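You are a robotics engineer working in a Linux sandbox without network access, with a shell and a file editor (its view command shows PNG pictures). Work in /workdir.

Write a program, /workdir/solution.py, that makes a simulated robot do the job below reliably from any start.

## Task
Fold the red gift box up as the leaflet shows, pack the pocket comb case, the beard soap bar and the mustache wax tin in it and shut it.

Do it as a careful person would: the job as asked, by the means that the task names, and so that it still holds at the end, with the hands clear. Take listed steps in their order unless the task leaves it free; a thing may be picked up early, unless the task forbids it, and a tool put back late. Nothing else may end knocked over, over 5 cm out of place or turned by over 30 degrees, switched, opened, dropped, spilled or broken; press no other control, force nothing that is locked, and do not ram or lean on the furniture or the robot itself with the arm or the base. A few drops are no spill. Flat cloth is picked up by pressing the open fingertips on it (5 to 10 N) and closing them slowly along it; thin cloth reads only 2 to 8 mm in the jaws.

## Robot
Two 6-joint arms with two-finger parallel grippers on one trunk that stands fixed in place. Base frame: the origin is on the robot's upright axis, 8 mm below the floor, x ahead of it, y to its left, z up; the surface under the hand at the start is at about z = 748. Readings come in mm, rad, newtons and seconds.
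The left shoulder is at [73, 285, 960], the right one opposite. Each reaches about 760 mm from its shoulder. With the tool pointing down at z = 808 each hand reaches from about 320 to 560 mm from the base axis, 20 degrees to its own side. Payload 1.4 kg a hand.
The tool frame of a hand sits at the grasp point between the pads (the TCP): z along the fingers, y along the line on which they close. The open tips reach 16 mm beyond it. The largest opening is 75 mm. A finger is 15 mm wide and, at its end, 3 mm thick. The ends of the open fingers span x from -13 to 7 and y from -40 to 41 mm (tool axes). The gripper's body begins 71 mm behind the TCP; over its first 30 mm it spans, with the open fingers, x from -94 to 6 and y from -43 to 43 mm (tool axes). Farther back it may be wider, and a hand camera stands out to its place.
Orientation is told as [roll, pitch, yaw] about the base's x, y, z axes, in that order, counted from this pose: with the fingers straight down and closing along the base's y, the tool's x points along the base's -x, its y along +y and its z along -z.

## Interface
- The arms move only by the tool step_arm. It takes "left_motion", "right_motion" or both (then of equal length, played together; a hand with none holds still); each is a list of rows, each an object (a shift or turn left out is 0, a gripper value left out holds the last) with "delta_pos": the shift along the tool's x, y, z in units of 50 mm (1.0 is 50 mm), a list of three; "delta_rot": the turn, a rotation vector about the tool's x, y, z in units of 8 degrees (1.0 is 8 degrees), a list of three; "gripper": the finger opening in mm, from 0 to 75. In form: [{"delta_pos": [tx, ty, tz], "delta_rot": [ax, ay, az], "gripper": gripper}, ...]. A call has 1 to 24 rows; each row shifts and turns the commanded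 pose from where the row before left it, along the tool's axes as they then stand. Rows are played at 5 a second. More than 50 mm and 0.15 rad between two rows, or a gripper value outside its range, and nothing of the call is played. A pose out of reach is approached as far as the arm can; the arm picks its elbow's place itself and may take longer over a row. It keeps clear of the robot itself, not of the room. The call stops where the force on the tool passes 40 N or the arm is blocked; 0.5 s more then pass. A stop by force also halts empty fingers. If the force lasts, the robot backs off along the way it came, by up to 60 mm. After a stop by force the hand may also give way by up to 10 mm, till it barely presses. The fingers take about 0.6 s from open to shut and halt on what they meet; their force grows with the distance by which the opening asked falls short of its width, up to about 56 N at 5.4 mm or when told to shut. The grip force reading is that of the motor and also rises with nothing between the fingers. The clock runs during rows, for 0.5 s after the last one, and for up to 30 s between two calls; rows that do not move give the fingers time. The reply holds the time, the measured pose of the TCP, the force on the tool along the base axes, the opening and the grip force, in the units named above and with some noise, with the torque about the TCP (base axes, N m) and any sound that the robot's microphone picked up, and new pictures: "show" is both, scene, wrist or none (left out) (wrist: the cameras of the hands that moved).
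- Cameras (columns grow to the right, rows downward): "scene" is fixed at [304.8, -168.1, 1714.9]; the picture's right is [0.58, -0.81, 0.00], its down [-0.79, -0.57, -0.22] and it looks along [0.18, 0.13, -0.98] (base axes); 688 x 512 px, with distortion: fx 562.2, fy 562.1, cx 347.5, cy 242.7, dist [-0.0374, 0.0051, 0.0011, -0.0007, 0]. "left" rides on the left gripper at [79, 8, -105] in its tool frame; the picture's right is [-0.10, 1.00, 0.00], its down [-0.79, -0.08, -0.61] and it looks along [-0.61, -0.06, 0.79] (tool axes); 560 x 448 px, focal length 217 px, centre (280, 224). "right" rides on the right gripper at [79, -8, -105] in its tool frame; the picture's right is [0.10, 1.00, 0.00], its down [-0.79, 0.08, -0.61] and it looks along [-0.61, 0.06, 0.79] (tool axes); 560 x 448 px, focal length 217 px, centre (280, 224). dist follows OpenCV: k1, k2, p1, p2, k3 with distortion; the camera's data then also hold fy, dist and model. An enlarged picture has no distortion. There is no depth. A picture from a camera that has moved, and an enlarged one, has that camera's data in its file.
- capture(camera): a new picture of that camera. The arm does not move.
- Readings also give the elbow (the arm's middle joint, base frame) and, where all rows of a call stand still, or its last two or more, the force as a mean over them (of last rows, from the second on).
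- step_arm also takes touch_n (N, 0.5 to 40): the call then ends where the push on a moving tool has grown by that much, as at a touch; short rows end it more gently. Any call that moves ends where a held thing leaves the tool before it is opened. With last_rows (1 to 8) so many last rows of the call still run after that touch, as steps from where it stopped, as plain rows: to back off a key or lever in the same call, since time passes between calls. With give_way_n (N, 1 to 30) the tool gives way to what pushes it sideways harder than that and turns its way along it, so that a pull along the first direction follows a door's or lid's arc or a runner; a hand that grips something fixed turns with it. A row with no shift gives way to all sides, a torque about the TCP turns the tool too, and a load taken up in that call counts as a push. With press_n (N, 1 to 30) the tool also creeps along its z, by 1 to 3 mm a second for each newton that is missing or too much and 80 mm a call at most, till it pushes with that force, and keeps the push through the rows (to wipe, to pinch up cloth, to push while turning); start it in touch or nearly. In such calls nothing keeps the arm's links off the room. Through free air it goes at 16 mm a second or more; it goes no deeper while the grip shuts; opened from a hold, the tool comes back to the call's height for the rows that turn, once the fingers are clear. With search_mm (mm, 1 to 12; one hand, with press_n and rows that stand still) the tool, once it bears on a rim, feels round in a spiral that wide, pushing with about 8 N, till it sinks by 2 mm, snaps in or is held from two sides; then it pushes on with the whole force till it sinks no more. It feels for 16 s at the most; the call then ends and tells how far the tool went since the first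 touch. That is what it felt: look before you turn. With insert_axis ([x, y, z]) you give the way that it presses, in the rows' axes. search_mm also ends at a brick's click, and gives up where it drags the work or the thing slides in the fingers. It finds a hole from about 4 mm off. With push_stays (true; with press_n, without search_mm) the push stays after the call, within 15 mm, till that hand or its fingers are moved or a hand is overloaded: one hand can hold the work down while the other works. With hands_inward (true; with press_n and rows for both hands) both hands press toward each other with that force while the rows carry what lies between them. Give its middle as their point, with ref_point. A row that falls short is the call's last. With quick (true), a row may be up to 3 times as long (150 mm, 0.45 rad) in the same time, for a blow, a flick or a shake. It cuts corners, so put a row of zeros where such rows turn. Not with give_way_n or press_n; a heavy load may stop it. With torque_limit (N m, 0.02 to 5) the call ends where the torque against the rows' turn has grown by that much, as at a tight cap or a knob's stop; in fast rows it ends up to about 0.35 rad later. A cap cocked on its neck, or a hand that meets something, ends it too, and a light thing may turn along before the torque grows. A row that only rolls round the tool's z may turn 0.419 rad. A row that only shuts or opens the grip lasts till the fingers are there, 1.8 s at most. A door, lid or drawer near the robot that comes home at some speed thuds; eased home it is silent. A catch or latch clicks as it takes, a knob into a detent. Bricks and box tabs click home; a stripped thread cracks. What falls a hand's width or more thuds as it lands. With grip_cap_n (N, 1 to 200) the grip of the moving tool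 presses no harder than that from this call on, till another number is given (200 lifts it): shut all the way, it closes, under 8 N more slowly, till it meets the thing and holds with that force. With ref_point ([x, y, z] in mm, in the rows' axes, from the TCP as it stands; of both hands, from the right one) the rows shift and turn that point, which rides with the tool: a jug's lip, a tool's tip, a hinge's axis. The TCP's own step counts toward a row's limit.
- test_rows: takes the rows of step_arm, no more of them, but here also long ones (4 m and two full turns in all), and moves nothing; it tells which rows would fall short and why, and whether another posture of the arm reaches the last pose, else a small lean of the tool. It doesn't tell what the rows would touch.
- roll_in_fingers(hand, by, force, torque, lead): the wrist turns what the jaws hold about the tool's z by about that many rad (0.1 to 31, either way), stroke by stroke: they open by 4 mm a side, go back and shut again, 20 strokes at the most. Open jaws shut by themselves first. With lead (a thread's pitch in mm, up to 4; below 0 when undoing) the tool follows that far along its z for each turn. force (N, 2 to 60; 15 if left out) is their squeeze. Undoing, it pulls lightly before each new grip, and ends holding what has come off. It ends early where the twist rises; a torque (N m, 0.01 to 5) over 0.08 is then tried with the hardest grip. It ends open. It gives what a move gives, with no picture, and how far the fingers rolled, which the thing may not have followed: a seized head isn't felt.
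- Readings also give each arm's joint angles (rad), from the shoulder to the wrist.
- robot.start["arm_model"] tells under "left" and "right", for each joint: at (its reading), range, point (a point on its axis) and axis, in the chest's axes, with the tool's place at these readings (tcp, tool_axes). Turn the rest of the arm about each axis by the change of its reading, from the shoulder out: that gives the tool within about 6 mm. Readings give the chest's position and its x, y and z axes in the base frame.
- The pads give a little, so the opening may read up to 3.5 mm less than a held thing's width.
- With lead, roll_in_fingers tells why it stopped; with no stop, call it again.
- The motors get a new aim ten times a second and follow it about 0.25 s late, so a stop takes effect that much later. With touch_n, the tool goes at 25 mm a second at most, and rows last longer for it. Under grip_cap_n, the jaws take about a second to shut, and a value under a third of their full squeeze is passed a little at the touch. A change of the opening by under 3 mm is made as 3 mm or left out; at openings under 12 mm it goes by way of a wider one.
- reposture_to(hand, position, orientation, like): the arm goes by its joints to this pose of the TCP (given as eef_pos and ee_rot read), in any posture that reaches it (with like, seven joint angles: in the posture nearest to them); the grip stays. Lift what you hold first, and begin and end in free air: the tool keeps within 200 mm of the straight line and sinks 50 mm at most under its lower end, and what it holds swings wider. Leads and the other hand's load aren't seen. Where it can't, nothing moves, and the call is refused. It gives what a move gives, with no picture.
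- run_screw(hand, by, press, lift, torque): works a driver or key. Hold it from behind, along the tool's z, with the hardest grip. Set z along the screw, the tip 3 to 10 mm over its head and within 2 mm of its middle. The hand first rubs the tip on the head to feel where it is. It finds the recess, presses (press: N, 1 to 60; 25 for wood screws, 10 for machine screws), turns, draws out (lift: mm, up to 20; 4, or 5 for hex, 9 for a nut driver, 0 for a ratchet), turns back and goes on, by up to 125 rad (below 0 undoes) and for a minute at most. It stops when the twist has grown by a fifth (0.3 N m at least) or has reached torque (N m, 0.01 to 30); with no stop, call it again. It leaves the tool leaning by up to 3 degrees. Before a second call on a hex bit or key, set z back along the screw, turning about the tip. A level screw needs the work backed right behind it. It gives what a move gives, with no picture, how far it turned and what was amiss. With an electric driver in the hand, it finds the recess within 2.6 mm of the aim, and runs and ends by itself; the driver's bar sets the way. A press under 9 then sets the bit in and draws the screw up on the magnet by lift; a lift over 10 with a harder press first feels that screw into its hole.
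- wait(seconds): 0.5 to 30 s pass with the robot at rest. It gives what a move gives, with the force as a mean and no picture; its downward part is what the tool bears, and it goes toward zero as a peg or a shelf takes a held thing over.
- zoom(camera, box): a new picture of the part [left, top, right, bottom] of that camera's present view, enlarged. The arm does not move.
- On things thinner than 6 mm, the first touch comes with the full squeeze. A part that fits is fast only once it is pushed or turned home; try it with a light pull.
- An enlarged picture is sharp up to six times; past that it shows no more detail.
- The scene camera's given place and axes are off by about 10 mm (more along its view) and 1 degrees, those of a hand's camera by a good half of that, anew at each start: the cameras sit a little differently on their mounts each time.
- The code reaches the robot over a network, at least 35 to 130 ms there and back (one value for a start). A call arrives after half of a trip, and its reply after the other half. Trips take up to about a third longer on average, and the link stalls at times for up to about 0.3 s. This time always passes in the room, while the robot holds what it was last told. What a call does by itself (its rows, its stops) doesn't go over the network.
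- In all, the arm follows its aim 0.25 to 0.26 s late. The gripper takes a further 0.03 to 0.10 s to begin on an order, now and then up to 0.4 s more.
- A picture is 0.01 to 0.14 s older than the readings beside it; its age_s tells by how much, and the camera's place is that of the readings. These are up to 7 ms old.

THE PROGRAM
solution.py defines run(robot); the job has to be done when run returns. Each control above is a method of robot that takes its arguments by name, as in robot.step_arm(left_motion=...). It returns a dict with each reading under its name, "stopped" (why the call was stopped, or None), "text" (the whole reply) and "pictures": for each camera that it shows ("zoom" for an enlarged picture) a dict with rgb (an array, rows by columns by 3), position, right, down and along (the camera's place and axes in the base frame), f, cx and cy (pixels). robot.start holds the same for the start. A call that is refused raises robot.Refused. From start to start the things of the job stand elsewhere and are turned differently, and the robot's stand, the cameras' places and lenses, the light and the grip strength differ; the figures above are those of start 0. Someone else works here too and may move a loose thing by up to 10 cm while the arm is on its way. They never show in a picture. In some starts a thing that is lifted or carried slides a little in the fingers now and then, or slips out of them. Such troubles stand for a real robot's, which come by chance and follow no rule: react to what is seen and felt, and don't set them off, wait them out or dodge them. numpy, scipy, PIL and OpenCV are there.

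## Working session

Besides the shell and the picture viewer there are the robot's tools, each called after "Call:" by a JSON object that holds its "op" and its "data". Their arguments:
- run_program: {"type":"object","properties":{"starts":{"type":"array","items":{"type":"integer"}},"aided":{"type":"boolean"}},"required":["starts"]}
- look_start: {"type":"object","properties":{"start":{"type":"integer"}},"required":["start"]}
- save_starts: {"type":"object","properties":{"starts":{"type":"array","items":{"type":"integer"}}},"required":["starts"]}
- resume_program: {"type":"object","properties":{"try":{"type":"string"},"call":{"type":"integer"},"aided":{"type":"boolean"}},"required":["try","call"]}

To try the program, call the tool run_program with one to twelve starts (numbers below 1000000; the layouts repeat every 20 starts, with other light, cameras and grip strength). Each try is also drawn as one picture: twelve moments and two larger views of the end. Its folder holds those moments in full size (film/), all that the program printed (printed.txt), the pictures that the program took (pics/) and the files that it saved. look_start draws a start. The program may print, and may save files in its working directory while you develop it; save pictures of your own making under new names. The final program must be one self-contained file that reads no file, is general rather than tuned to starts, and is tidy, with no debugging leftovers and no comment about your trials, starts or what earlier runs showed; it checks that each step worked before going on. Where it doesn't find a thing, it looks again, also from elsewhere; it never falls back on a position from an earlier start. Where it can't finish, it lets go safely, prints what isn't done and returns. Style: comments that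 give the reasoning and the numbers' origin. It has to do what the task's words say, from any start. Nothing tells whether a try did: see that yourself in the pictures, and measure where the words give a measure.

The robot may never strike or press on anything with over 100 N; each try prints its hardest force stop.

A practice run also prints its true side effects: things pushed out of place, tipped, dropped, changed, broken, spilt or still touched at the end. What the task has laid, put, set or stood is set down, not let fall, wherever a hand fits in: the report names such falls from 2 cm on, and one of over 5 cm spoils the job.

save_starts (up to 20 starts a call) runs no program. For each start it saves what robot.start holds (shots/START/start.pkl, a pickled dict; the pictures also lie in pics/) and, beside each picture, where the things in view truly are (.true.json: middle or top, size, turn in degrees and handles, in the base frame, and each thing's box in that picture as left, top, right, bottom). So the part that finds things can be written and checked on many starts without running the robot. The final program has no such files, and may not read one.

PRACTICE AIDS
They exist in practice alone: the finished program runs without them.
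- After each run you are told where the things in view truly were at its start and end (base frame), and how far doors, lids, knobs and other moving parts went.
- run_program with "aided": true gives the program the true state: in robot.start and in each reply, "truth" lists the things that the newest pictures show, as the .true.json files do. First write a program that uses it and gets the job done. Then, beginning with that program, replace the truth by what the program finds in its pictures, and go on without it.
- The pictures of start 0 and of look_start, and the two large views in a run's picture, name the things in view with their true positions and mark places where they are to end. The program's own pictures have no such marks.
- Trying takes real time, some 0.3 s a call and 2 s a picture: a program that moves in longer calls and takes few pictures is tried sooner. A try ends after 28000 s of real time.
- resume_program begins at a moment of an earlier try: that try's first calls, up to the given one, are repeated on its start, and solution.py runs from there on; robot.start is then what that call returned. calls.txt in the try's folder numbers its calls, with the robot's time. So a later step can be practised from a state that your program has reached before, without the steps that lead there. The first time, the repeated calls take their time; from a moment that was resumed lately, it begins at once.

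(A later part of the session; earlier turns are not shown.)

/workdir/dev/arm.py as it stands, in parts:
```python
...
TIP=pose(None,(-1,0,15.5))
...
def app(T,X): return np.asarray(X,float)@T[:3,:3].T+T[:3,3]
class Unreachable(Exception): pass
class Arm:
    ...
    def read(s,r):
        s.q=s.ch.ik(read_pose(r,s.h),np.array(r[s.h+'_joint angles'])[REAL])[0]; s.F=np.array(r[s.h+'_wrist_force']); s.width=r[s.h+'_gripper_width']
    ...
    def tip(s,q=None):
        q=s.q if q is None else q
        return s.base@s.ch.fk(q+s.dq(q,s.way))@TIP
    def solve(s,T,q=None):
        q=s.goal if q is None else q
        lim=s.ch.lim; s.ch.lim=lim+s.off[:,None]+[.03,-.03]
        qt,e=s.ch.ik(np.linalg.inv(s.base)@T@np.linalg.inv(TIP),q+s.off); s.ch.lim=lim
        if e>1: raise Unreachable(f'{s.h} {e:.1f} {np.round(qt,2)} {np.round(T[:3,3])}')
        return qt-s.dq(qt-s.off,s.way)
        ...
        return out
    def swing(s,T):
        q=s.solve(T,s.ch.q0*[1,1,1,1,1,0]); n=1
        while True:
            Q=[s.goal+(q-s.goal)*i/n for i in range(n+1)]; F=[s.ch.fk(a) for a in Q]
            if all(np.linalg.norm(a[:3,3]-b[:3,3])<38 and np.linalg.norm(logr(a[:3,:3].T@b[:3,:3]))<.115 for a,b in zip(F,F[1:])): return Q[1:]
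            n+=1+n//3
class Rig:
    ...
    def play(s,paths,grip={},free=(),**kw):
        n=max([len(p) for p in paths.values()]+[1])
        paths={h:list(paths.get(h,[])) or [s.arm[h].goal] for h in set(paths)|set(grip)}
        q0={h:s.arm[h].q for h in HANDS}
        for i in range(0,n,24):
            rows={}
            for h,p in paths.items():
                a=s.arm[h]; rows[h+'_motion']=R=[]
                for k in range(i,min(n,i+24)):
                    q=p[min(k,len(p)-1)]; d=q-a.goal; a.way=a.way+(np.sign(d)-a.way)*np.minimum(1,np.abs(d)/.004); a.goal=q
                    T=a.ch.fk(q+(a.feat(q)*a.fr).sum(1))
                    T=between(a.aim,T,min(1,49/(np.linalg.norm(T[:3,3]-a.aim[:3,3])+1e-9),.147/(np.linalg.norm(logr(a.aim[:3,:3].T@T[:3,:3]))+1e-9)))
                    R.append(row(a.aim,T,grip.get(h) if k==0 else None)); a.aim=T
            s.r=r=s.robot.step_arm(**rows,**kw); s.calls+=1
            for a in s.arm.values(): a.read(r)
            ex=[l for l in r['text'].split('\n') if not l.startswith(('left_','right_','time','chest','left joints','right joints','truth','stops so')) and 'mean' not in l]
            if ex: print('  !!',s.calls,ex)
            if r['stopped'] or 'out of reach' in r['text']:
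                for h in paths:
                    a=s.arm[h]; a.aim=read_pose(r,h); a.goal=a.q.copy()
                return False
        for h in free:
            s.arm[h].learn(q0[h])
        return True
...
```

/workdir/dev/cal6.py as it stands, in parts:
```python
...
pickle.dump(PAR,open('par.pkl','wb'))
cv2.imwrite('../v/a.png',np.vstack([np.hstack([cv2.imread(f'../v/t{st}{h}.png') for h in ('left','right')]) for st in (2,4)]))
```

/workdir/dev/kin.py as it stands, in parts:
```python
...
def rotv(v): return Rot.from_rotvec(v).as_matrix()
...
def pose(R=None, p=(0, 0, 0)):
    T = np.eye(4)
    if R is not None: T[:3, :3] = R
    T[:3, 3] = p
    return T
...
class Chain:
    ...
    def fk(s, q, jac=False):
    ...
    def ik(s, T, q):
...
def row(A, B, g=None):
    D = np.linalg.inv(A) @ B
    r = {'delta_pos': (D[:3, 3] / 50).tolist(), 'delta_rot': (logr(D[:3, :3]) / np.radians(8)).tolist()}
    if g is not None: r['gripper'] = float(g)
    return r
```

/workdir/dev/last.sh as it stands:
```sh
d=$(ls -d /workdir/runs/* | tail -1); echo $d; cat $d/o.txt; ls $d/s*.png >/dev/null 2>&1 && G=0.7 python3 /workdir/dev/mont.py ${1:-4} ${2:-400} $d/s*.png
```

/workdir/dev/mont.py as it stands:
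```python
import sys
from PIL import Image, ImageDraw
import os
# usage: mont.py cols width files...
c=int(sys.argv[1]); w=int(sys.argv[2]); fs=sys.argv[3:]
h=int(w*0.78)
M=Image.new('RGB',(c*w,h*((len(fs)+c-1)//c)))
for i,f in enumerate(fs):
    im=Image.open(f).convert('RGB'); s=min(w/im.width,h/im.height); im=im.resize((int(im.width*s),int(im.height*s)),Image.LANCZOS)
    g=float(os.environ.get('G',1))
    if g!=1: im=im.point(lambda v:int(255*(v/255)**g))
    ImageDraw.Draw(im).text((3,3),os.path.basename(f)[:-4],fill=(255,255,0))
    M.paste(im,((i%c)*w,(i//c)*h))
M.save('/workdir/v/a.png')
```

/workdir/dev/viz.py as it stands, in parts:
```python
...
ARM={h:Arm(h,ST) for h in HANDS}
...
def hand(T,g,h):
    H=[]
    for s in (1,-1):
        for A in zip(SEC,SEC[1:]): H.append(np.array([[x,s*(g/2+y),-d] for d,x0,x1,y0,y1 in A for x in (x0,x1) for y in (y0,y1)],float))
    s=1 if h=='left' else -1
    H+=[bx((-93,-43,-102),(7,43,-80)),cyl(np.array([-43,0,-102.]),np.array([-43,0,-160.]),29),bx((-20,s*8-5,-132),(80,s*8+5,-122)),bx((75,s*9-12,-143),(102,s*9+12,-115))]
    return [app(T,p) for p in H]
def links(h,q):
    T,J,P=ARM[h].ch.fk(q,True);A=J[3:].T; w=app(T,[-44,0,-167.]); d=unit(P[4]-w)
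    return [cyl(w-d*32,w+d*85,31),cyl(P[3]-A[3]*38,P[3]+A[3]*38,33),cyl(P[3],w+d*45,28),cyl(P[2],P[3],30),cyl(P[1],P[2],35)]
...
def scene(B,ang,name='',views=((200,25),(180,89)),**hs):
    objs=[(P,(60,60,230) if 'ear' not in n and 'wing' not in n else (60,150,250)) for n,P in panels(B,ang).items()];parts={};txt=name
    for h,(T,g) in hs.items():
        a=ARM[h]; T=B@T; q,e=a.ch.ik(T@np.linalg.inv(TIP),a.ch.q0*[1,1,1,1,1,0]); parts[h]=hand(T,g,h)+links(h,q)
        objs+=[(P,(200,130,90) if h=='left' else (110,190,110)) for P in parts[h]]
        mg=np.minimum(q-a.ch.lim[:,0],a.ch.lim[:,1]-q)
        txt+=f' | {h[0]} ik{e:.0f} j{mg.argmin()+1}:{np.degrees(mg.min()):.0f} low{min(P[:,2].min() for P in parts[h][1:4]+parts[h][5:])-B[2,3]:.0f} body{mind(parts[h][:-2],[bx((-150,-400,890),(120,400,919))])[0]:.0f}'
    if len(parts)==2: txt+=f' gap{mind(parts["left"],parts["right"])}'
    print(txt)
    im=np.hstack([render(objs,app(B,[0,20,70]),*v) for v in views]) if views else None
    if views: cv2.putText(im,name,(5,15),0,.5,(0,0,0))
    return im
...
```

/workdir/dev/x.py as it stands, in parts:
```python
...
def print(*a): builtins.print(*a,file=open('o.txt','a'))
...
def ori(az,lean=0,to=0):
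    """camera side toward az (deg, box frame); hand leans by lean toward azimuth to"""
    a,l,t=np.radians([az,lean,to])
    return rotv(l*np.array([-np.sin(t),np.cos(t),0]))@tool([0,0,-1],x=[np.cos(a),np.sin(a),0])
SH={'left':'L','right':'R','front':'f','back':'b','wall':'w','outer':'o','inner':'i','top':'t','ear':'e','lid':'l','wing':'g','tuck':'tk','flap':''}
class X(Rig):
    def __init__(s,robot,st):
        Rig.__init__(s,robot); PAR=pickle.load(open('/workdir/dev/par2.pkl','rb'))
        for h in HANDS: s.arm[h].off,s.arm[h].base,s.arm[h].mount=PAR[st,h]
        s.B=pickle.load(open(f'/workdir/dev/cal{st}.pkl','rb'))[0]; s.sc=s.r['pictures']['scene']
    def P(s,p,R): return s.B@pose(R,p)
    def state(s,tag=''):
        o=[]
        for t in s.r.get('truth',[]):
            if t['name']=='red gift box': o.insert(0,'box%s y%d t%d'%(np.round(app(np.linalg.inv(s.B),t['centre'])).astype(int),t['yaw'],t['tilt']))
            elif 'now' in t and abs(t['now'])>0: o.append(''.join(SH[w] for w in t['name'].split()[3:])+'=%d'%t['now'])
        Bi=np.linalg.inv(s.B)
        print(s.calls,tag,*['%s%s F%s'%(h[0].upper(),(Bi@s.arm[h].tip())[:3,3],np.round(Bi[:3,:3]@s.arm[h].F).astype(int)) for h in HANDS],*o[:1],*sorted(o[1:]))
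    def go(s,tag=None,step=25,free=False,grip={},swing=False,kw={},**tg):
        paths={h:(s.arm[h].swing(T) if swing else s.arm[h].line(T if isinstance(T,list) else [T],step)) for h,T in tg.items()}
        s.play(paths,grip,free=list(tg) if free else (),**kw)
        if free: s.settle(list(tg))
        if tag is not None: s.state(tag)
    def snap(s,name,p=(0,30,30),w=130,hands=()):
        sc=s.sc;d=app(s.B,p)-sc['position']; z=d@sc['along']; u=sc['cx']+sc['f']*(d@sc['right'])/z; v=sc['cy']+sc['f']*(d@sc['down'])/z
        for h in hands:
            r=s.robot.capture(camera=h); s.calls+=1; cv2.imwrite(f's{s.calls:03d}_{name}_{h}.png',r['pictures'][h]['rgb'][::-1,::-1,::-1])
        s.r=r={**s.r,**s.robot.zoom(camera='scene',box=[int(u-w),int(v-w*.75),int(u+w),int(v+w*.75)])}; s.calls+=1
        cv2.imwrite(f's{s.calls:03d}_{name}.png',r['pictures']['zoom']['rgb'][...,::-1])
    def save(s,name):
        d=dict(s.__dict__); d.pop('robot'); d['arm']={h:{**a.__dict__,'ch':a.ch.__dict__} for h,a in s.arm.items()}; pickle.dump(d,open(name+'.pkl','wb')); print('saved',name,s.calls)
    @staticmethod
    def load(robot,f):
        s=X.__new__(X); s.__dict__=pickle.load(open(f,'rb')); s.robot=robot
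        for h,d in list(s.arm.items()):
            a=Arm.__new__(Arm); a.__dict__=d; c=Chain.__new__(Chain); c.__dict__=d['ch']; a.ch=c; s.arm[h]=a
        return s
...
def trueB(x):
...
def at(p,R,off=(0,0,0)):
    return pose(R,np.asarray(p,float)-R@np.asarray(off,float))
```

```bash
cd /workdir/dev && cat > e6.py <<'E'
import re
def run(robot):
    x=X(robot,2); x.B=pose(rotv([0,0,-np.pi/2]),[380,0,739]); P=x.P
    x.go(swing=True,right=P([60,20,80],ori(300)),left=P([-500,-100,200],ori(270)),grip=dict(right=0))
    a=x.arm['right']; rng=np.random.default_rng(1); L=[]
    while len(L)<260:
        o=(rng.uniform(200,420),rng.uniform(0,55),rng.uniform(200,400)); p=[rng.uniform(-100,300),0,rng.uniform(0,120)]
        T=P(p,ori(*o))@np.linalg.inv(TIP)
        if a.ch.ik(T,a.q)[1]>.5: continue
        r=robot.test_rows(right_motion=[row(a.aim,T)]+[{'delta_pos':(T[:3,:3].T@[-.2,0,0]).tolist()}]*23); L.append((o,T,r['text']))
    pickle.dump(L,open('L.pkl','wb')); print({k:v for k,v in r.items()})
E
cat kin.py arm.py x.py e6.py > ../solution.py
```

```text
(no output)
```

Call:
{"op": "run_program", "data": {"starts": [2]}}

```text
start 2: the program ran to its end; ended at 16 s after 261 calls; force stops 0; side effects: none; picture: runs/010_start2/film.png
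truly, at the start (base frame, mm): red gift box middle [294.0, -11.0, 740.0], turned -96.0 degrees; pocket comb case middle [451.0, -274.0, 747.0], turned 103.0 degrees; red gift box inside top [298.0, -12.0, 741.0], turned -96.0 degrees; beard soap bar middle [376.0, -442.0, 749.0], turned -41.0 degrees; mustache wax tin middle [416.0, 338.0, 748.0], turned 178.0 degrees; red gift box front wall middle [210.0, -2.0, 740.0], turned to 0.0 degrees (shut 90.0, open 0.0); red gift box left outer wall middle [306.0, 106.0, 740.0], turned to -0.0 degrees (shut 90.0, open 0.0); red gift box left front ear middle [223.0, 107.0, 740.0], turned to -0.0 degrees (shut 90.0, open 0.0); red gift box left wall top middle [310.0, 137.0, 740.0], turned to 0.0 degrees (shut 90.0, open 0.0); red gift box right wall top middle [279.0, -159.0, 740.0], turned to 0.0 degrees (shut 90.0, open 0.0); red gift box right inner wall middle [276.0, -190.0, 740.0], turned to 0.0 degrees (shut 90.0, open 0.0); red gift box back wall middle [379.0, -20.0, 740.0], turned to -0.0 degrees (shut 90.0, open 0.0); red gift box right outer wall middle [282.0, -128.0, 740.0], turned to -0.0 degrees (shut 90.0, open 0.0); red gift box left back ear middle [389.0, 90.0, 740.0], turned to 0.0 degrees (shut 90.0, open 0.0); red gift box left inner wall middle [313.0, 167.0, 740.0], turned to 0.0 degrees (shut 90.0, open 0.0); red gift box right back ear middle [366.0, -130.0, 740.0], turned to 0.0 degrees (shut 90.0, open 0.0)
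truly, at the end (base frame, mm): red gift box middle [294.0, -11.0, 740.0], turned -96.0 degrees; pocket comb case middle [451.0, -274.0, 747.0], turned 103.0 degrees; red gift box inside top [298.0, -12.0, 741.0], turned -96.0 degrees; beard soap bar middle [376.0, -442.0, 749.0], turned -41.0 degrees; mustache wax tin middle [416.0, 338.0, 748.0], turned 178.0 degrees; red gift box back wall middle [379.0, -20.0, 740.0], turned to -0.0 degrees (shut 90.0, open 0.0); red gift box lid middle [462.0, -29.0, 740.0], turned to -0.0 degrees (shut 90.0, open 0.0); red gift box right back ear middle [366.0, -130.0, 740.0], turned to 0.0 degrees (shut 90.0, open 0.0); red gift box right lid wing middle [453.0, -130.0, 740.0], turned to 0.0 degrees (shut 90.0, open 0.0); red gift box right outer wall middle [282.0, -128.0, 740.0], turned to -0.0 degrees (shut 90.0, open 0.0); red gift box tuck flap middle [543.0, -37.0, 740.0], turned to -0.0 degrees (shut 90.0, open 0.0); red gift box left back ear middle [389.0, 90.0, 740.0], turned to 0.0 degrees (shut 90.0, open 0.0); red gift box left lid wing middle [474.0, 72.0, 740.0], turned to 0.0 degrees (shut 90.0, open 0.0); red gift box right wall top middle [279.0, -159.0, 740.0], turned to 0.0 degrees (shut 90.0, open 0.0); red gift box right inner wall middle [276.0, -190.0, 740.0], turned to 0.0 degrees (shut 90.0, open 0.0); red gift box left outer wall middle [306.0, 106.0, 740.0], turned to -0.0 degrees (shut 90.0, open 0.0)
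truly, parts that move: red gift box front wall turns from 90 (shut) to 0 (open) degrees: 0 at the start, 0 to 0 on the way, 0 at the end; red gift box left outer wall turns from 90 (shut) to 0 (open) degrees: -0 at the start, -0 to -0 on the way, -0 at the end; red gift box left front ear turns from 90 (shut) to 0 (open) degrees: -0 at the start, -0 to -0 on the way, -0 at the end; red gift box left wall top turns from 90 (shut) to 0 (open) degrees: 0 at the start, 0 to 0 on the way, 0 at the end; red gift box right wall top turns from 90 (shut) to 0 (open) degrees: 0 at the start, 0 to 0 on the way, 0 at the end; red gift box right inner wall turns from 90 (shut) to 0 (open) degrees: 0 at the start, 0 to 0 on the way, 0 at the end; red gift box back wall turns from 90 (shut) to 0 (open) degrees: -0 at the start, -0 to -0 on the way, -0 at the end; red gift box right outer wall turns from 90 (shut) to 0 (open) degrees: -0 at the start, -0 to -0 on the way, -0 at the end
```

```bash
cd /workdir/dev; cat ../runs/010*/o.txt | cut -c1-600; cat > body.py <<'E'
from viz import *
import re
from scipy.optimize import least_squares
L=pickle.load(open('../runs/010_start2/L.pkl','rb')); a=ARM['right']; D=[]
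for o,T,t in L:
    m=re.search(r"\(row (\d+): the arm would meet the robot's body; short by ([\d.]+)",t)
    if not m or int(m[1])<3: continue
    T=pose(None,[-10*(int(m[1])-1)+float(m[2]),0,0])@T; q,e=a.ch.ik(T,a.ch.q0)
    if e<1: D.append((o,T,q,hand(T@TIP,0,'right')+links('right',q)))
print(len(D))
im=np.full((700,1400,3),255,np.uint8)
for o,T,q,H in D:
    for i,P in enumerate(H[:-1]):
        col=(0,0,255) if i in (10,11) else (0,150,0) if i>11 else (200,0,0)
        cv2.polylines(im,[cv2.convexHull(np.c_[P[:,0]*1.5,700-(P[:,2]-740)*1.5].astype(np.int32))],True,col)
        if P[:,2].max()>860 and P[:,2].min()<930: cv2.polylines(im,[cv2.convexHull(np.c_[700+P[:,0]*1.5,170-P[:,1]*1.2].astype(np.int32))],True,col)
for k in range(0,400,50): cv2.putText(im,str(k),(int(k*1.5),695),0,.4,0);cv2.putText(im,str(k+750),(0,int(700-(k+10)*1.5)),0,.4,0)
cv2.imwrite('../v/a.png',cv2.resize(im,None,fx=.7,fy=.7,interpolation=cv2.INTER_AREA))
for st,uvs in ((9,[(100,150),(375,505),(143,421)]),(6,[(104,232),(460,440),(260,441)])):
    p=pickle.load(open(f'../shots/{st}/start.pkl','rb'))['pictures']['scene']
    for u,v in uvs:
        d=p['along']+p['right']*(u-p['cx'])/p['f']+p['down']*(v-p['cy'])/p['f']; print(st,[p['position']+d*(z-p['position'][2])/d[2] for z in (893,)])
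pickle.dump(D,open('body.pkl','wb'))
E
python3 body.py
```

```text
{'stopped': None, 'text': "right hand would fall short: row 22, 23, 24 (row 22: the arm would meet the robot's body; short by 4.0 mm and 0.0 rad; no clear posture reaches the last pose from here)", 'right hand would fall short': "row 22, 23, 24 (row 22: the arm would meet the robot's body; short by 4.0 mm and 0.0 rad; no clear posture reaches the last pose from here)", 'pictures': {}}
248
9 [array([181.7, 391.5, 893. ])]
9 [array([ 173.8, -312.6,  893. ])]
9 [array([-12.4,  -4.7, 893. ])]
6 [array([ 85.8, 410.6, 893. ])]
6 [array([ 143.9, -267.7,  893. ])]
6 [array([-39.8,  -4.5, 893. ])]
```

View /workdir/v/a.png

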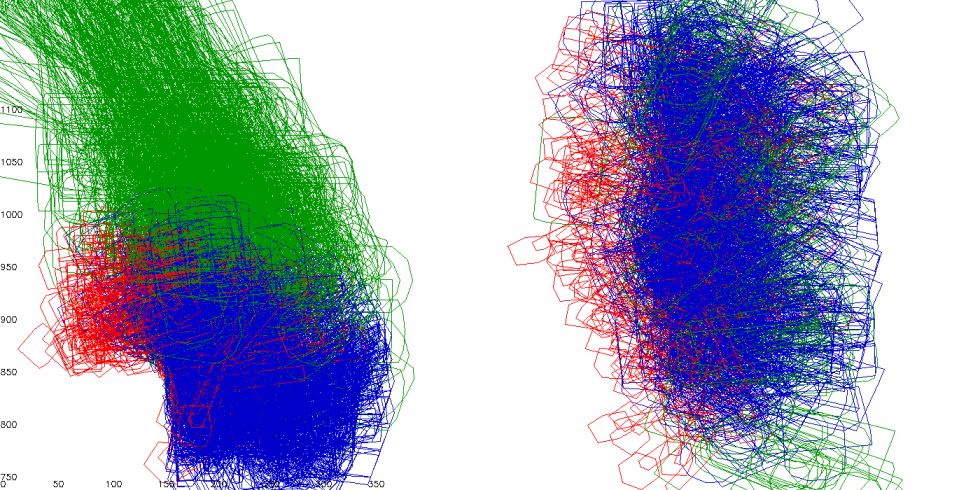

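```bash
cd /workdir/dev; python3 - <<'E'
from viz import *
from collections import defaultdict
D=pickle.load(open('body.pkl','rb'))
for g in (0,40):
    R=defaultdict(list)
    for o,T,q,H in D:
        H=hand(T@TIP,g,'right')+links('right',q)[:3]
        ds=[]
        for P in H:
            h=P[:,[0,2]]; h=h[ConvexHull(h).vertices]; h=np.concatenate([np.linspace(a,b,20) for a,b in zip(h,np.roll(h,1,0))])
            ds.append(np.linalg.norm(np.maximum(h-[130,830],0),axis=1).min())
        R[int(np.argmin(ds))].append(min(ds))
    print(g,{k:(len(v),np.percentile(v,[5,50,95])) for k,v in sorted(R.items())})
E
```

```text
0 {0: (41, array([35.4, 39.6, 85.9])), 1: (13, array([37.4, 40.5, 49.8])), 2: (5, array([37.1, 39.9, 41.8])), 4: (21, array([34.1, 39.2, 50.1])), 5: (8, array([36.8, 41.4, 43.4])), 6: (2, array([35.3, 37.1, 39. ])), 8: (73, array([27.2, 33.8, 48.2])), 11: (77, array([18.7, 31.5, 39.3])), 12: (8, array([29.8, 34.3, 42.4]))}
40 {0: (43, array([18.2, 26.2, 43.5])), 1: (15, array([22. , 26.1, 60.3])), 2: (21, array([19.9, 28.5, 39.4])), 3: (17, array([22.8, 27. , 34.2])), 4: (24, array([20.6, 31.7, 58.9])), 5: (10, array([22.2, 28.9, 34.4])), 6: (18, array([24.7, 30.1, 45.1])), 7: (3, array([31.3, 31.9, 33.2])), 8: (15, array([25.8, 32. , 37.1])), 11: (74, array([18.7, 31.5, 39.7])), 12: (8, array([29.8, 34.3, 42.4]))}
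```

```bash
cd /workdir/dev; sed -i 's/bx((-150,-400,890),(120,400,919))\])\[0\]:.0f/bx((-150,-450,600),(130,450,830))])[0]-42:.0f/' viz.py; python3 - <<'E'
import pickle,numpy as np,cv2
ims=[]
X,Y=np.meshgrid(np.arange(850,100,-3.),np.arange(600,-600,-3.),indexing='ij')
for st in range(20):
    p=pickle.load(open(f'../shots/{st}/start.pkl','rb'))['pictures']['scene']
    d=np.dstack([X,Y,740+0*X])-p['position'];z=d@p['along'];a=d@p['right']/z;b=d@p['down']/z;k=1+p.get('dist',[0])[0]*(a*a+b*b)
    im=cv2.remap(p['rgb'],(p['cx']+p['f']*a*k).astype('f'),(p['cy']+p['f']*b*k).astype('f'),1)[...,::-1].copy()
    for x in (200,400,600,700): im[int((850-x)/3),::3]=(255,0,0)
    im[::3,200]=(255,0,0); cv2.putText(im,str(st),(5,20),0,.7,(0,255,255),2); ims.append(im)
    print(st,p.get('model'),p.get('dist'),end='; ') if p.get('model')!='radial' or abs(p['dist'][0])>.08 else 0
cv2.imwrite('../v/a.png',np.vstack([np.hstack(ims[i:i+4]) for i in range(0,20,4)]))
E
```

```text
(no output)
```

View /workdir/v/a.png

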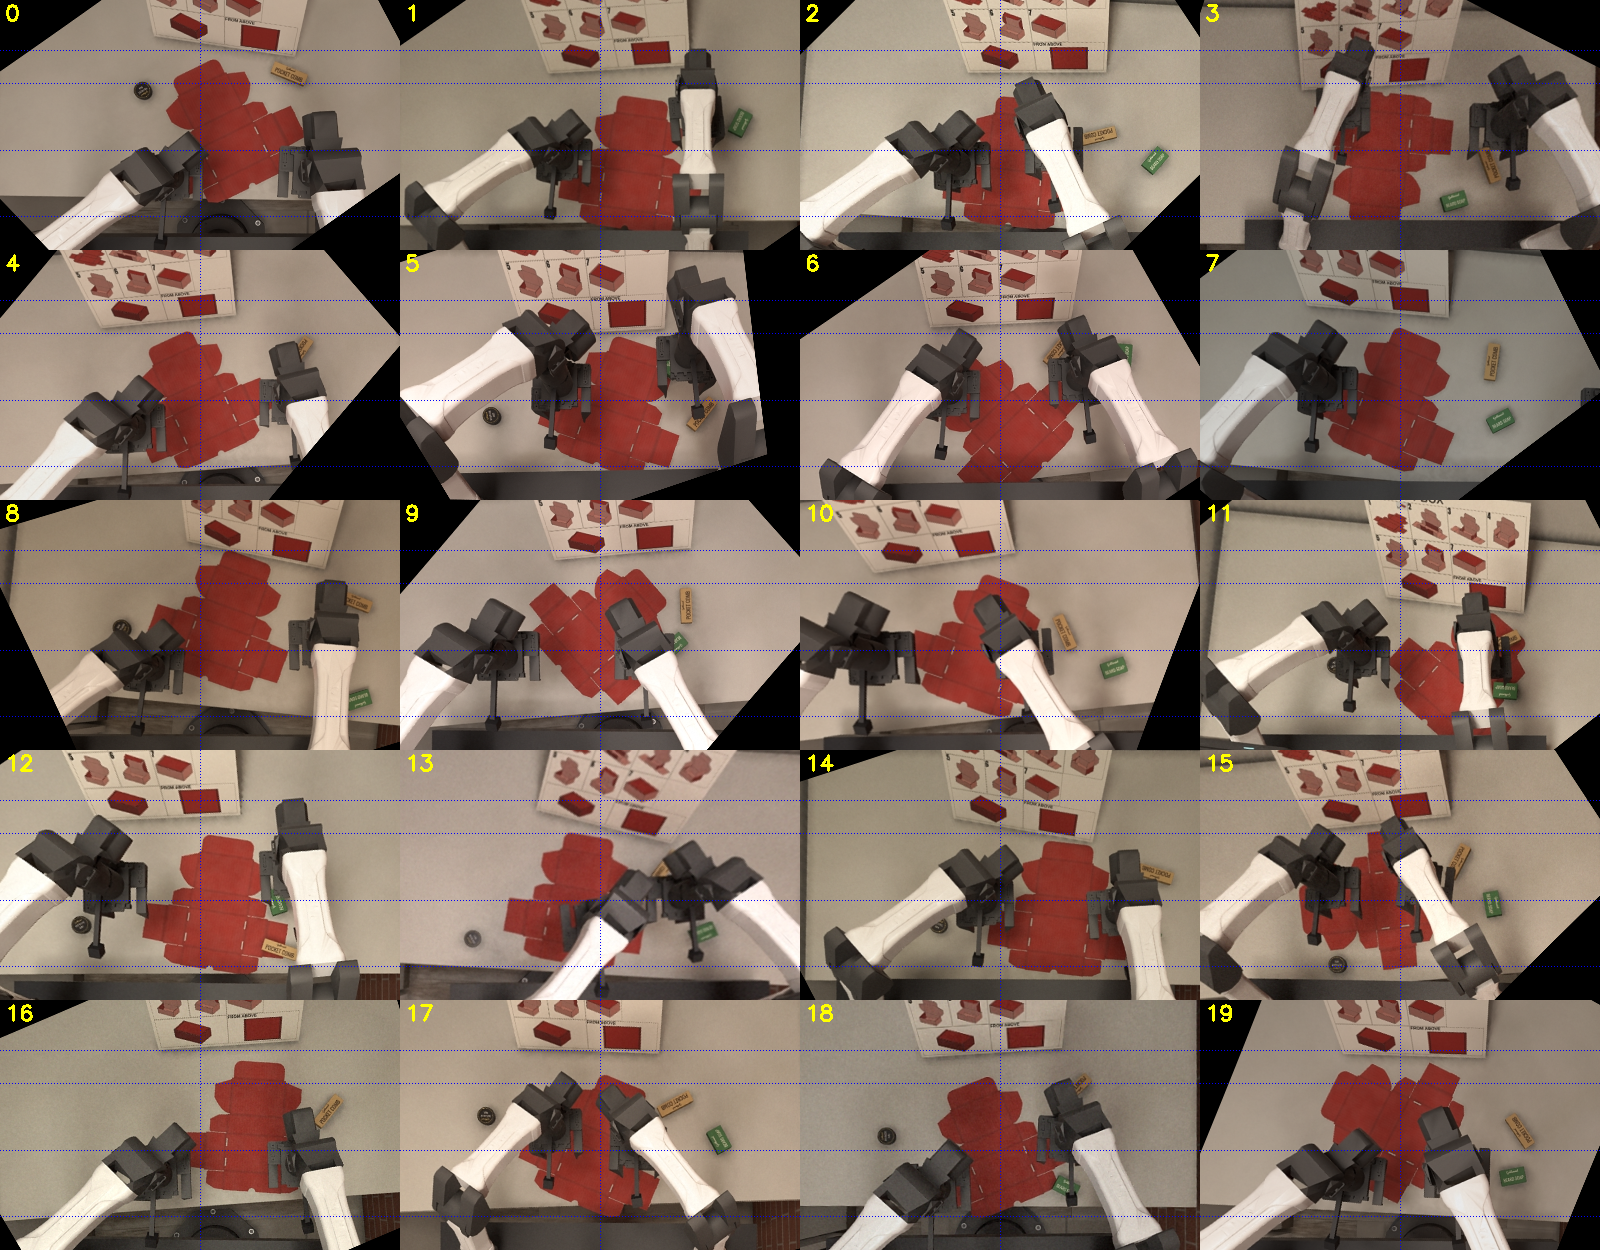

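```bash
cd /workdir/dev; cat > e5.py <<'E'
def run(robot):
    x=X.load(robot,'/workdir/runs/008_start2/b.pkl'); P=x.P
    x.go(left=P([0,0,20],ori(220,20,200)),right=P([300,0,60],ori(270)))
    RL=ori(270)
    x.go(left=[P([0,50,30],RL),P([0,50,10],RL)],grip=dict(left=75),free=True)
    x.go('press',step=5,left=P([0,50,-16],RL))
    x.B=pose(rotv([0,0,-np.pi/2]),[358,0,x.B[2,3]])
    x.go('drag',step=8,left=P([0,50,-16],RL))
    x.go('up',left=P([0,50,40],RL),kw=dict(show='wrist')); trueB(x)
    RL=ori(250,30,170); RR=ori(0,10,270); g=0
    off=np.array([0,g/2*np.sign(RR[1,1])*-1,0])
    Q=lambda v,z,R=RR:x.B@at([50,v,z],R,off)
    x.go('hover',free=True,left=[P([-60,20,20],RL),P([-60,20,8],RL)],grip=dict(left=0))
    x.go('hover',free=True,right=[Q(-100,40),Q(-118,20),Q(-118,8)],grip=dict(right=g),kw=dict(show='wrist'))
    x.go('z',step=4,left=P([-60,20,-14],RL),right=Q(-118,-3))
    x.save('a')
    x.go('pre',step=5,right=Q(-100,-3))
    for v,z in ((-100,-1),(-100,1),(-100,4),(-100,8),(-96,14),(-92,20),(-88,26),(-82,32)):
        x.go('lift%d'%z,step=3,right=Q(v,z))
        if z in (8,20,32): x.snap('lift',hands=['left'])
    x.save('b')
E
python3 - <<'E'
s=open('x.py').read()
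a=s.index("        for h in hands:\n            r=s.robot.capture"); b=s.index("    def save")
s=s[:a]+"""        if w:
            s.r=r={**s.r,**s.robot.zoom(camera='scene',box=[int(u-w),int(v-w*.75),int(u+w),int(v+w*.75)])}; s.calls+=1
            cv2.imwrite(f's{s.calls:03d}_{name}.png',r['pictures']['zoom']['rgb'][...,::-1])
        for h in hands:
            r=s.robot.capture(camera=h); s.calls+=1; cv2.imwrite(f's{s.calls:03d}_{name}_{h}.png',r['pictures'][h]['rgb'][::-1,::-1,::-1])
"""+s[b:]
open('x.py','w').write(s)
E
cat kin.py arm.py x.py e5.py > ../solution.py
```

```text
(no output)
```

Call:
{"op": "resume_program", "data": {"try": "runs/008_start2", "call": 31, "aided": true}}

```text
start 2: the program ran to its end; ended at 62 s after 30 calls; force stops 0; side effects: none; picture: runs/011_start2/film.png
truly, at the start (base frame, mm): red gift box middle [294.0, -11.0, 740.0], turned -96.0 degrees; pocket comb case middle [451.0, -274.0, 747.0], turned 103.0 degrees; red gift box inside top [298.0, -12.0, 741.0], turned -96.0 degrees; beard soap bar middle [376.0, -442.0, 749.0], turned -41.0 degrees; mustache wax tin middle [416.0, 338.0, 748.0], turned 178.0 degrees; red gift box front wall middle [210.0, -2.0, 740.0], turned to 0.0 degrees (shut 90.0, open 0.0); red gift box left outer wall middle [306.0, 106.0, 740.0], turned to -0.0 degrees (shut 90.0, open 0.0); red gift box left front ear middle [223.0, 107.0, 740.0], turned to -0.0 degrees (shut 90.0, open 0.0); red gift box left wall top middle [310.0, 137.0, 740.0], turned to 0.0 degrees (shut 90.0, open 0.0); red gift box right wall top middle [279.0, -159.0, 740.0], turned to 0.0 degrees (shut 90.0, open 0.0); red gift box right inner wall middle [276.0, -190.0, 740.0],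 turned to 0.0 degrees (shut 90.0, open 0.0); red gift box back wall middle [379.0, -20.0, 740.0], turned to -0.0 degrees (shut 90.0, open 0.0); red gift box right outer wall middle [282.0, -128.0, 740.0], turned to -0.0 degrees (shut 90.0, open 0.0); red gift box left back ear middle [389.0, 90.0, 740.0], turned to 0.0 degrees (shut 90.0, open 0.0); red gift box left inner wall middle [313.0, 167.0, 740.0], turned to 0.0 degrees (shut 90.0, open 0.0); red gift box right back ear middle [366.0, -130.0, 740.0], turned to 0.0 degrees (shut 90.0, open 0.0)
truly, at the end (base frame, mm): red gift box middle [341.0, 3.0, 740.0], turned -95.0 degrees; pocket comb case middle [451.0, -274.0, 747.0], turned 103.0 degrees; red gift box inside top [345.0, 2.0, 741.0], turned -95.0 degrees; beard soap bar middle [376.0, -442.0, 749.0], turned -41.0 degrees; mustache wax tin middle [416.0, 338.0, 748.0], turned 178.0 degrees; red gift box left outer wall middle [351.0, 120.0, 740.0], turned to 0.0 degrees (shut 90.0, open 0.0); red gift box front wall middle [256.0, 10.0, 740.0], turned to -0.0 degrees (shut 90.0, open 0.0); red gift box left back ear middle [433.0, 106.0, 740.0], turned to 0.0 degrees (shut 90.0, open 0.0); red gift box right front ear middle [248.0, -100.0, 740.0], turned to 0.0 degrees (shut 90.0, open 0.0); red gift box left wall top middle [353.0, 151.0, 740.0], turned to -0.0 degrees (shut 90.0, open 0.0); red gift box back wall middle [425.0, -4.0, 740.0], turned to -0.0 degrees (shut 90.0, open 0.0); red gift box left inner wall middle [356.0, 182.0, 740.0], turned to -0.0 degrees (shut 90.0, open 0.0); red gift box left front ear middle [267.0, 120.0, 740.0], turned to 0.0 degrees (shut 90.0, open 0.0); red gift box right outer wall middle [331.0, -114.0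, 740.0], turned to 0.0 degrees (shut 90.0, open 0.0); red gift box right wall top middle [328.0, -146.0, 740.0], turned to 0.5 degrees (shut 90.0, open 0.0); red gift box left lid wing middle [519.0, 90.0, 740.0], turned to 0.0 degrees (shut 90.0, open 0.0)
truly, parts that move: red gift box front wall turns from 90 (shut) to 0 (open) degrees: 0 at the start, 0 to 0 on the way, -0 at the end; red gift box left outer wall turns from 90 (shut) to 0 (open) degrees: -0 at the start, -0 to -0 on the way, 0 at the end; red gift box left front ear turns from 90 (shut) to 0 (open) degrees: -0 at the start, -0 to -0 on the way, 0 at the end; red gift box left wall top turns from 90 (shut) to 0 (open) degrees: 0 at the start, 0 to 0 on the way, -0 at the end; red gift box right wall top turns from 90 (shut) to 0 (open) degrees: 0 at the start, 0 to 0.5 on the way, 0.5 at the end; red gift box right inner wall turns from 90 (shut) to 0 (open) degrees: 0 at the start, 0 to 0.6 on the way, 0.6 at the end; red gift box back wall turns from 90 (shut) to 0 (open) degrees: -0 at the start, -0 to -0 on the way, -0 at the end; red gift box right outer wall turns from 90 (shut) to 0 (open) degrees: -0 at the start, -0 to -0 on the way, 0 at the end
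```

```bash
cd /workdir; sh dev/last.sh 3 400
```

```text
/workdir/runs/011_start2
37 press L[ 2.2 51.1  0.9] F[ 0 -1  6] R[299.7  -1.4  61.5] F[ 0  1 -1] box[0 0 1] y-95 t0 Riw=0 Rwt=0
38 drag L[ 3.1 38.   0.4] F[-1 -4  6] R[297.4 -47.5  61.5] F[1 1 0] box[ -3 -18   1] y-95 t0 Riw=0 Rwt=0
39 up L[ 0.  47.3 39.5] F[ 0 -1 -1] R[297.4 -47.5  61.5] F[-1  0  0] box[ -3 -17   1] y-95 t0 Riw=0
B [340.5   3.  739. ] -94.95670153621637
44 hover L[-58.8  20.5   9.1] F[1 1 0] R[301.9  -4.   61.5] F[-1  1 -1] box[0 0 1] y-95 t0 Riw=0 Rwt=0
  !! 45 ["right hand out of reach, approached as far as the arm can: row 15 (row 15: the arm would meet the robot's body; short by 9.0 mm and 0.017 rad)"]
45 hover L[-58.8  20.4   9.2] F[1 1 0] R[  52.3 -104.1   35.1] F[0 0 1] box[0 0 1] y-95 t0 Rwt=0
  !! 46 ["right hand out of reach, approached as far as the arm can: row 1 (row 1: the arm would meet the robot's body; short by 8.0 mm and 0.017 rad)"]
46 z L[-58.1  21.    6.8] F[ 0 -1  0] R[  53.7 -104.4   33.5] F[1 0 0] box[0 0 1] y-95 t0 Rwt=0
saved a 46
  !! 47 ["right hand out of reach, approached as far as the arm can: row 1 (row 1: the arm would meet the robot's body; short by 10.0 mm and 0.017 rad)"]
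47 pre L[-58.   21.    6.8] F[0 0 2] R[  53.  -105.9   33.5] F[ 1 -1  0] box[0 0 1] y-95 t0 Rwt=0
  !! 48 ["right hand out of reach, approached as far as the arm can: row 1 (row 1: the arm would meet the robot's body; short by 8.0 mm and 0.017 rad)"]
48 lift-1 L[-58.   21.    6.8] F[0 0 1] R[  52.9 -106.    33.6] F[2 0 0] box[0 0 1] y-95 t0 Rwt=0
49 lift1 L[-58.   21.    6.8] F[0 0 0] R[  50.9 -100.7    2.8] F[ 2 -2  4] box[0 0 1] y-95 t0 Rwt=0
50 lift4 L[-58.   20.9   6.8] F[ 0 -1  0] R[  52.3 -100.6    3.3] F[ 0  0 -1] box[0 0 1] y-95 t0 Rwt=0
51 lift8 L[-58.1  21.    6.8] F[ 1 -1  1] R[ 48.3 -99.8   8.5] F[ 0  1 -1] box[0 0 1] y-95 t0 Rwt=0
54 lift14 L[-58.   21.    6.8] F[ 0 -1  1] R[ 48.  -96.1  14.5] F[-1  0 -1] box[0 0 1] y-95 t0 Rwt=0
55 lift20 L[-58.   20.9   6.8] F[0 0 0] R[ 47.5 -91.7  20.4] F[ 0 -1 -1] box[0 0 1] y-95 t0 Rwt=0
58 lift26 L[-58.   20.9   6.8] F[-1  0  2] R[ 47.8 -87.7  26.7] F[0 0 0] box[0 0 1] y-95 t0 Rwt=0
59 lift32 L[-58.   20.9   6.8] F[0 0 0] R[ 47.4 -82.   33.4] F[-1  0 -1] box[0 0 1] y-95 t0 Rwt=0
saved b 61
```

```bash
cd /workdir/dev; python3 - <<'E'
s=open('arm.py').read()
s=s.replace("            for a in s.arm.values(): a.read(r)\n","""            for a in s.arm.values(): a.read(r)
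            pickle.dump((s.calls,{h:(a.ch.ik(a.aim,a.q)[0]-a.q,a.ch.fk(a.q,True)[1].T@np.r_[a.F/1000,r[h+'_wrist_torque']],a.q,a.goal) for h,a in s.arm.items()},r.get('truth')),open('jl.pkl','ab'))
""")
open('arm.py','w').write(s)
s=open('x.py').read()
s=s.replace("abs(t['now'])>0:","abs(t['now'])>.9:").replace("        s.play(paths,grip,free=list(tg) if free else (),**kw)\n","        if not s.play(paths,grip,free=list(tg) if free else (),**kw) and 'touch_n' not in kw: s.state('STOP'); s.snap('stop'); raise Halt\n").replace("class X(Rig):","class Halt(Exception): pass\nclass X(Rig):")
open('x.py','w').write(s)
E
cat > e5.py <<'E'
def run(robot):
    x=X.load(robot,'/workdir/runs/008_start2/a.pkl'); P=x.P
    RL=ori(220,20,200); RR=ori(270,0,0)
    x.go('pre',step=5,left=P([0,0,-16],RL),right=P([190,0,-3],RR),kw=dict(show='wrist'))
    x.go('pre',step=5,right=P([190,0,-1],RR))
    def arc(t,L=118.5,h=88.3):
        t=np.radians(t); return P([h+(L+2-20)*np.cos(t),0,(L-7)*np.sin(t)],RR)
    for t in (15,30,45,60):
        x.go('arc%d'%t,step=15,right=[arc(t-10),arc(t-5),arc(t)])
    x.snap('arc',hands=['right'])
    x.go('rel',right=P([230,0,100],RR))
    x.save('b')
E
cat kin.py arm.py x.py e5.py > ../solution.py; cat > stiff.py <<'E'
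import pickle,sys,numpy as np,glob
np.set_printoptions(suppress=True,precision=2)
L=[]
for d in sorted(glob.glob('/workdir/runs/*/jl.pkl'))[-int(sys.argv[1]):]:
    f=open(d,'rb')
    while True:
        try: L.append(pickle.load(f))
        except EOFError: break
for h in ('left','right'):
    D=np.array([l[1][h][0] for l in L]);T=np.array([l[1][h][1] for l in L])
    print(h,[(round(np.polyfit(D[:,j],-T[:,j],1)[0]),round(float(np.corrcoef(D[:,j],-T[:,j])[0,1]),2)) for j in range(6)])
E
```

```text
(no output)
```

Call:
{"op": "resume_program", "data": {"try": "runs/008_start2", "call": 19, "aided": true}}

```text
start 2: the program ran to its end; ended at 30 s after 9 calls; force stops 0; side effects: gift box is still touched; picture: runs/012_start2/film.png
truly, at the start (base frame, mm): red gift box middle [294.0, -11.0, 740.0], turned -96.0 degrees; pocket comb case middle [451.0, -274.0, 747.0], turned 103.0 degrees; red gift box inside top [298.0, -12.0, 741.0], turned -96.0 degrees; beard soap bar middle [376.0, -442.0, 749.0], turned -41.0 degrees; mustache wax tin middle [416.0, 338.0, 748.0], turned 178.0 degrees; red gift box front wall middle [210.0, -2.0, 740.0], turned to 0.0 degrees (shut 90.0, open 0.0); red gift box left outer wall middle [306.0, 106.0, 740.0], turned to -0.0 degrees (shut 90.0, open 0.0); red gift box left front ear middle [223.0, 107.0, 740.0], turned to -0.0 degrees (shut 90.0, open 0.0); red gift box left wall top middle [310.0, 137.0, 740.0], turned to 0.0 degrees (shut 90.0, open 0.0); red gift box right wall top middle [279.0, -159.0, 740.0], turned to 0.0 degrees (shut 90.0, open 0.0); red gift box right inner wall middle [276.0, -190.0, 740.0], turned to 0.0 degrees (shut 90.0, open 0.0); red gift box back wall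 middle [379.0, -20.0, 740.0], turned to -0.0 degrees (shut 90.0, open 0.0); red gift box right outer wall middle [282.0, -128.0, 740.0], turned to -0.0 degrees (shut 90.0, open 0.0); red gift box left back ear middle [389.0, 90.0, 740.0], turned to 0.0 degrees (shut 90.0, open 0.0); red gift box left inner wall middle [313.0, 167.0, 740.0], turned to 0.0 degrees (shut 90.0, open 0.0); red gift box right back ear middle [366.0, -130.0, 740.0], turned to 0.0 degrees (shut 90.0, open 0.0)
truly, at the end (base frame, mm): red gift box middle [338.0, 1.0, 740.0], turned -95.0 degrees; pocket comb case middle [451.0, -274.0, 747.0], turned 103.0 degrees; red gift box inside top [342.0, 1.0, 741.0], turned -95.0 degrees; beard soap bar middle [376.0, -442.0, 749.0], turned -41.0 degrees; mustache wax tin middle [416.0, 338.0, 748.0], turned 178.0 degrees; red gift box front wall middle [253.0, 8.0, 740.0], turned to 0.0 degrees (shut 90.0, open 0.0); red gift box back wall middle [423.0, -6.0, 740.0], turned to -0.0 degrees (shut 90.0, open 0.0); red gift box left outer wall middle [348.0, 118.0, 740.0], turned to 0.0 degrees (shut 90.0, open 0.0); red gift box right inner wall middle [322.0, -178.0, 741.0], turned to -0.3 degrees (shut 90.0, open 0.0); red gift box right outer wall middle [328.0, -116.0, 741.0], turned to 0.6 degrees (shut 90.0, open 0.0); red gift box left front ear middle [264.0, 118.0, 740.0], turned to 0.0 degrees (shut 90.0, open 0.0); red gift box left back ear middle [430.0, 104.0, 740.0], turned to 0.0 degrees (shut 90.0, open 0.0); red gift box right wall top middle [325.0, -147.0, 741.0], turned to -0.4 degrees (shut 90.0, open 0.0); red gift box right front ear middle [245.0, -102.0, 740.0], turned to 0.0 degrees (shut 90.0, open 0.0); red gift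 box right back ear middle [411.0, -116.0, 740.0], turned to 0.0 degrees (shut 90.0, open 0.0); red gift box lid middle [506.0, -14.0, 740.0], turned to 0.0 degrees (shut 90.0, open 0.0)
truly, parts that move: red gift box front wall turns from 90 (shut) to 0 (open) degrees: 0 at the start, 0 to 0 on the way, 0 at the end; red gift box left outer wall turns from 90 (shut) to 0 (open) degrees: -0 at the start, -0 to -0 on the way, 0 at the end; red gift box left front ear turns from 90 (shut) to 0 (open) degrees: -0 at the start, -0 to -0 on the way, 0 at the end; red gift box left wall top turns from 90 (shut) to 0 (open) degrees: 0 at the start, 0 to 0 on the way, -0 at the end; red gift box right wall top turns from 90 (shut) to 0 (open) degrees: 0 at the start, -0.4 to 0 on the way, -0.4 at the end; red gift box right inner wall turns from 90 (shut) to 0 (open) degrees: 0 at the start, -0.3 to 0 on the way, -0.3 at the end; red gift box back wall turns from 90 (shut) to 0 (open) degrees: -0 at the start, -0 to -0 on the way, -0 at the end; red gift box right outer wall turns from 90 (shut) to 0 (open) degrees: -0 at the start, -0 to 0.6 on the way, 0.6 at the end
```

```bash
cd /workdir; sh dev/last.sh 3 400; python3 dev/stiff.py 1
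```

```text
/workdir/runs/012_start2
20 pre L[-0.3  1.6  2.8] F[-3 -2 14] R[207.3  -1.3   0.2] F[5 1 5] box[0 0 1] y-95 t0
21 pre L[-0.3  1.6  2.8] F[-4 -2 14] R[207.5  -0.9   0.8] F[4 2 0] box[0 0 1] y-95 t0
22 arc15 L[-0.3  1.6  2.9] F[-2 -2 14] R[190.8  -0.7  31.5] F[ 0  0 -1] box[0 0 1] y-95 t0
23 arc30 L[-0.3  1.6  2.9] F[-3 -3 14] R[175.8   1.6  57.3] F[0 0 0] box[0 0 1] y-95 t0
24 arc45 L[-0.3  1.6  2.9] F[-2 -2 14] R[158.6   1.5  80.7] F[ 0  1 -1] box[0 0 1] y-95 t0
25 arc60 L[-0.3  1.6  2.9] F[-3 -1 13] R[138.    0.7  97.7] F[ 2 -2  1] box[0 0 1] y-95 t0
28 rel L[-0.2  1.6  2.9] F[-3 -2 12] R[230.2  -0.2 101. ] F[0 2 0] box[0 0 1] y-95 t0
saved b 28
left [(-41, -0.08), (1041, 0.77), (-351, -0.58), (42, 0.21), (5, 0.09), (-6, -0.2)]
right [(65, 0.93), (24, 0.74), (63, 0.73), (5, 0.2), (13, 0.9), (8, 0.86)]
```

```bash
cd /workdir/dev; python3 - <<'E'
s=open('arm.py').read()
s=s.replace("    def swing(s,T):","""    def push(s,T,F):
        q=s.solve(T); J=s.ch.fk(q,True)[1]; F=s.base[:3,:3].T@F
        return s.tip(q+J.T@np.r_[F,np.cross(15.5*T[:3,2],F)]/1000/KP)
    def swing(s,T):""").replace("class Unreachable","KP=np.array([80,80,80,10,10,10.])\nclass Unreachable")
open('arm.py','w').write(s)
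s=open('x.py').read()
s=s.replace("    def state(","    def PF(s,h,T,F): return s.arm[h].push(s.B@T,s.B[:3,:3]@F)\n    def state(")
open('x.py','w').write(s)
E
cat > e5.py <<'E'
def run(robot):
    x=X.load(robot,'/workdir/runs/008_start2/a.pkl'); P=x.P
    RL=ori(250,30,170)
    x.go(left=P([0,0,20],ori(220,20,200)),right=P([220,0,20],ori(270)))
    x.go(left=[P([-30,0,20],RL),P([-30,0,8],RL)],free=True,kw=dict(show='both'))
    x.go('hold',step=5,left=x.PF('left',pose(RL,[-30,0,2]),[0,0,-6]))
    for name,R,g,off in [('pad4',ori(270,4,0),40,(0,20,0)),('pad15',ori(270,15,0),60,(0,30,0)),('pad28',ori(270,28,0),60,(0,30,0)),('out15',ori(270,15,0),0,(0,-3,0)),
                         ('corner',ori(215,0,0),0,(7,0,0)),('padtilt',rotv([.15,0,0])@ori(270,10,0),50,(7,25,0))]:
        off=np.array(off)*[1,np.sign(R[0,1]),1]
        Q=lambda u,z,F=(0,0,0):x.PF('right',at([u,0,z],R,off),F)
        x.go(right=[Q(211,20),Q(211,7)],grip=dict(right=g),free=True)
        x.go(step=4,right=Q(211,0,(0,0,-1)))
        x.go(name,step=4,right=Q(207,0,(-3,0,-.6)))
        x.go('  1',step=4,right=Q(207,6,(-3,0,0)))
        x.go('  2',step=4,right=Q(205.5,20,(-3,0,0)))
        x.go('  3',step=4,right=Q(203,32,(-3,0,0)))
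        x.go(right=Q(215,32))
E
cat kin.py arm.py x.py e5.py > ../solution.py
```

```text
(no output)
```

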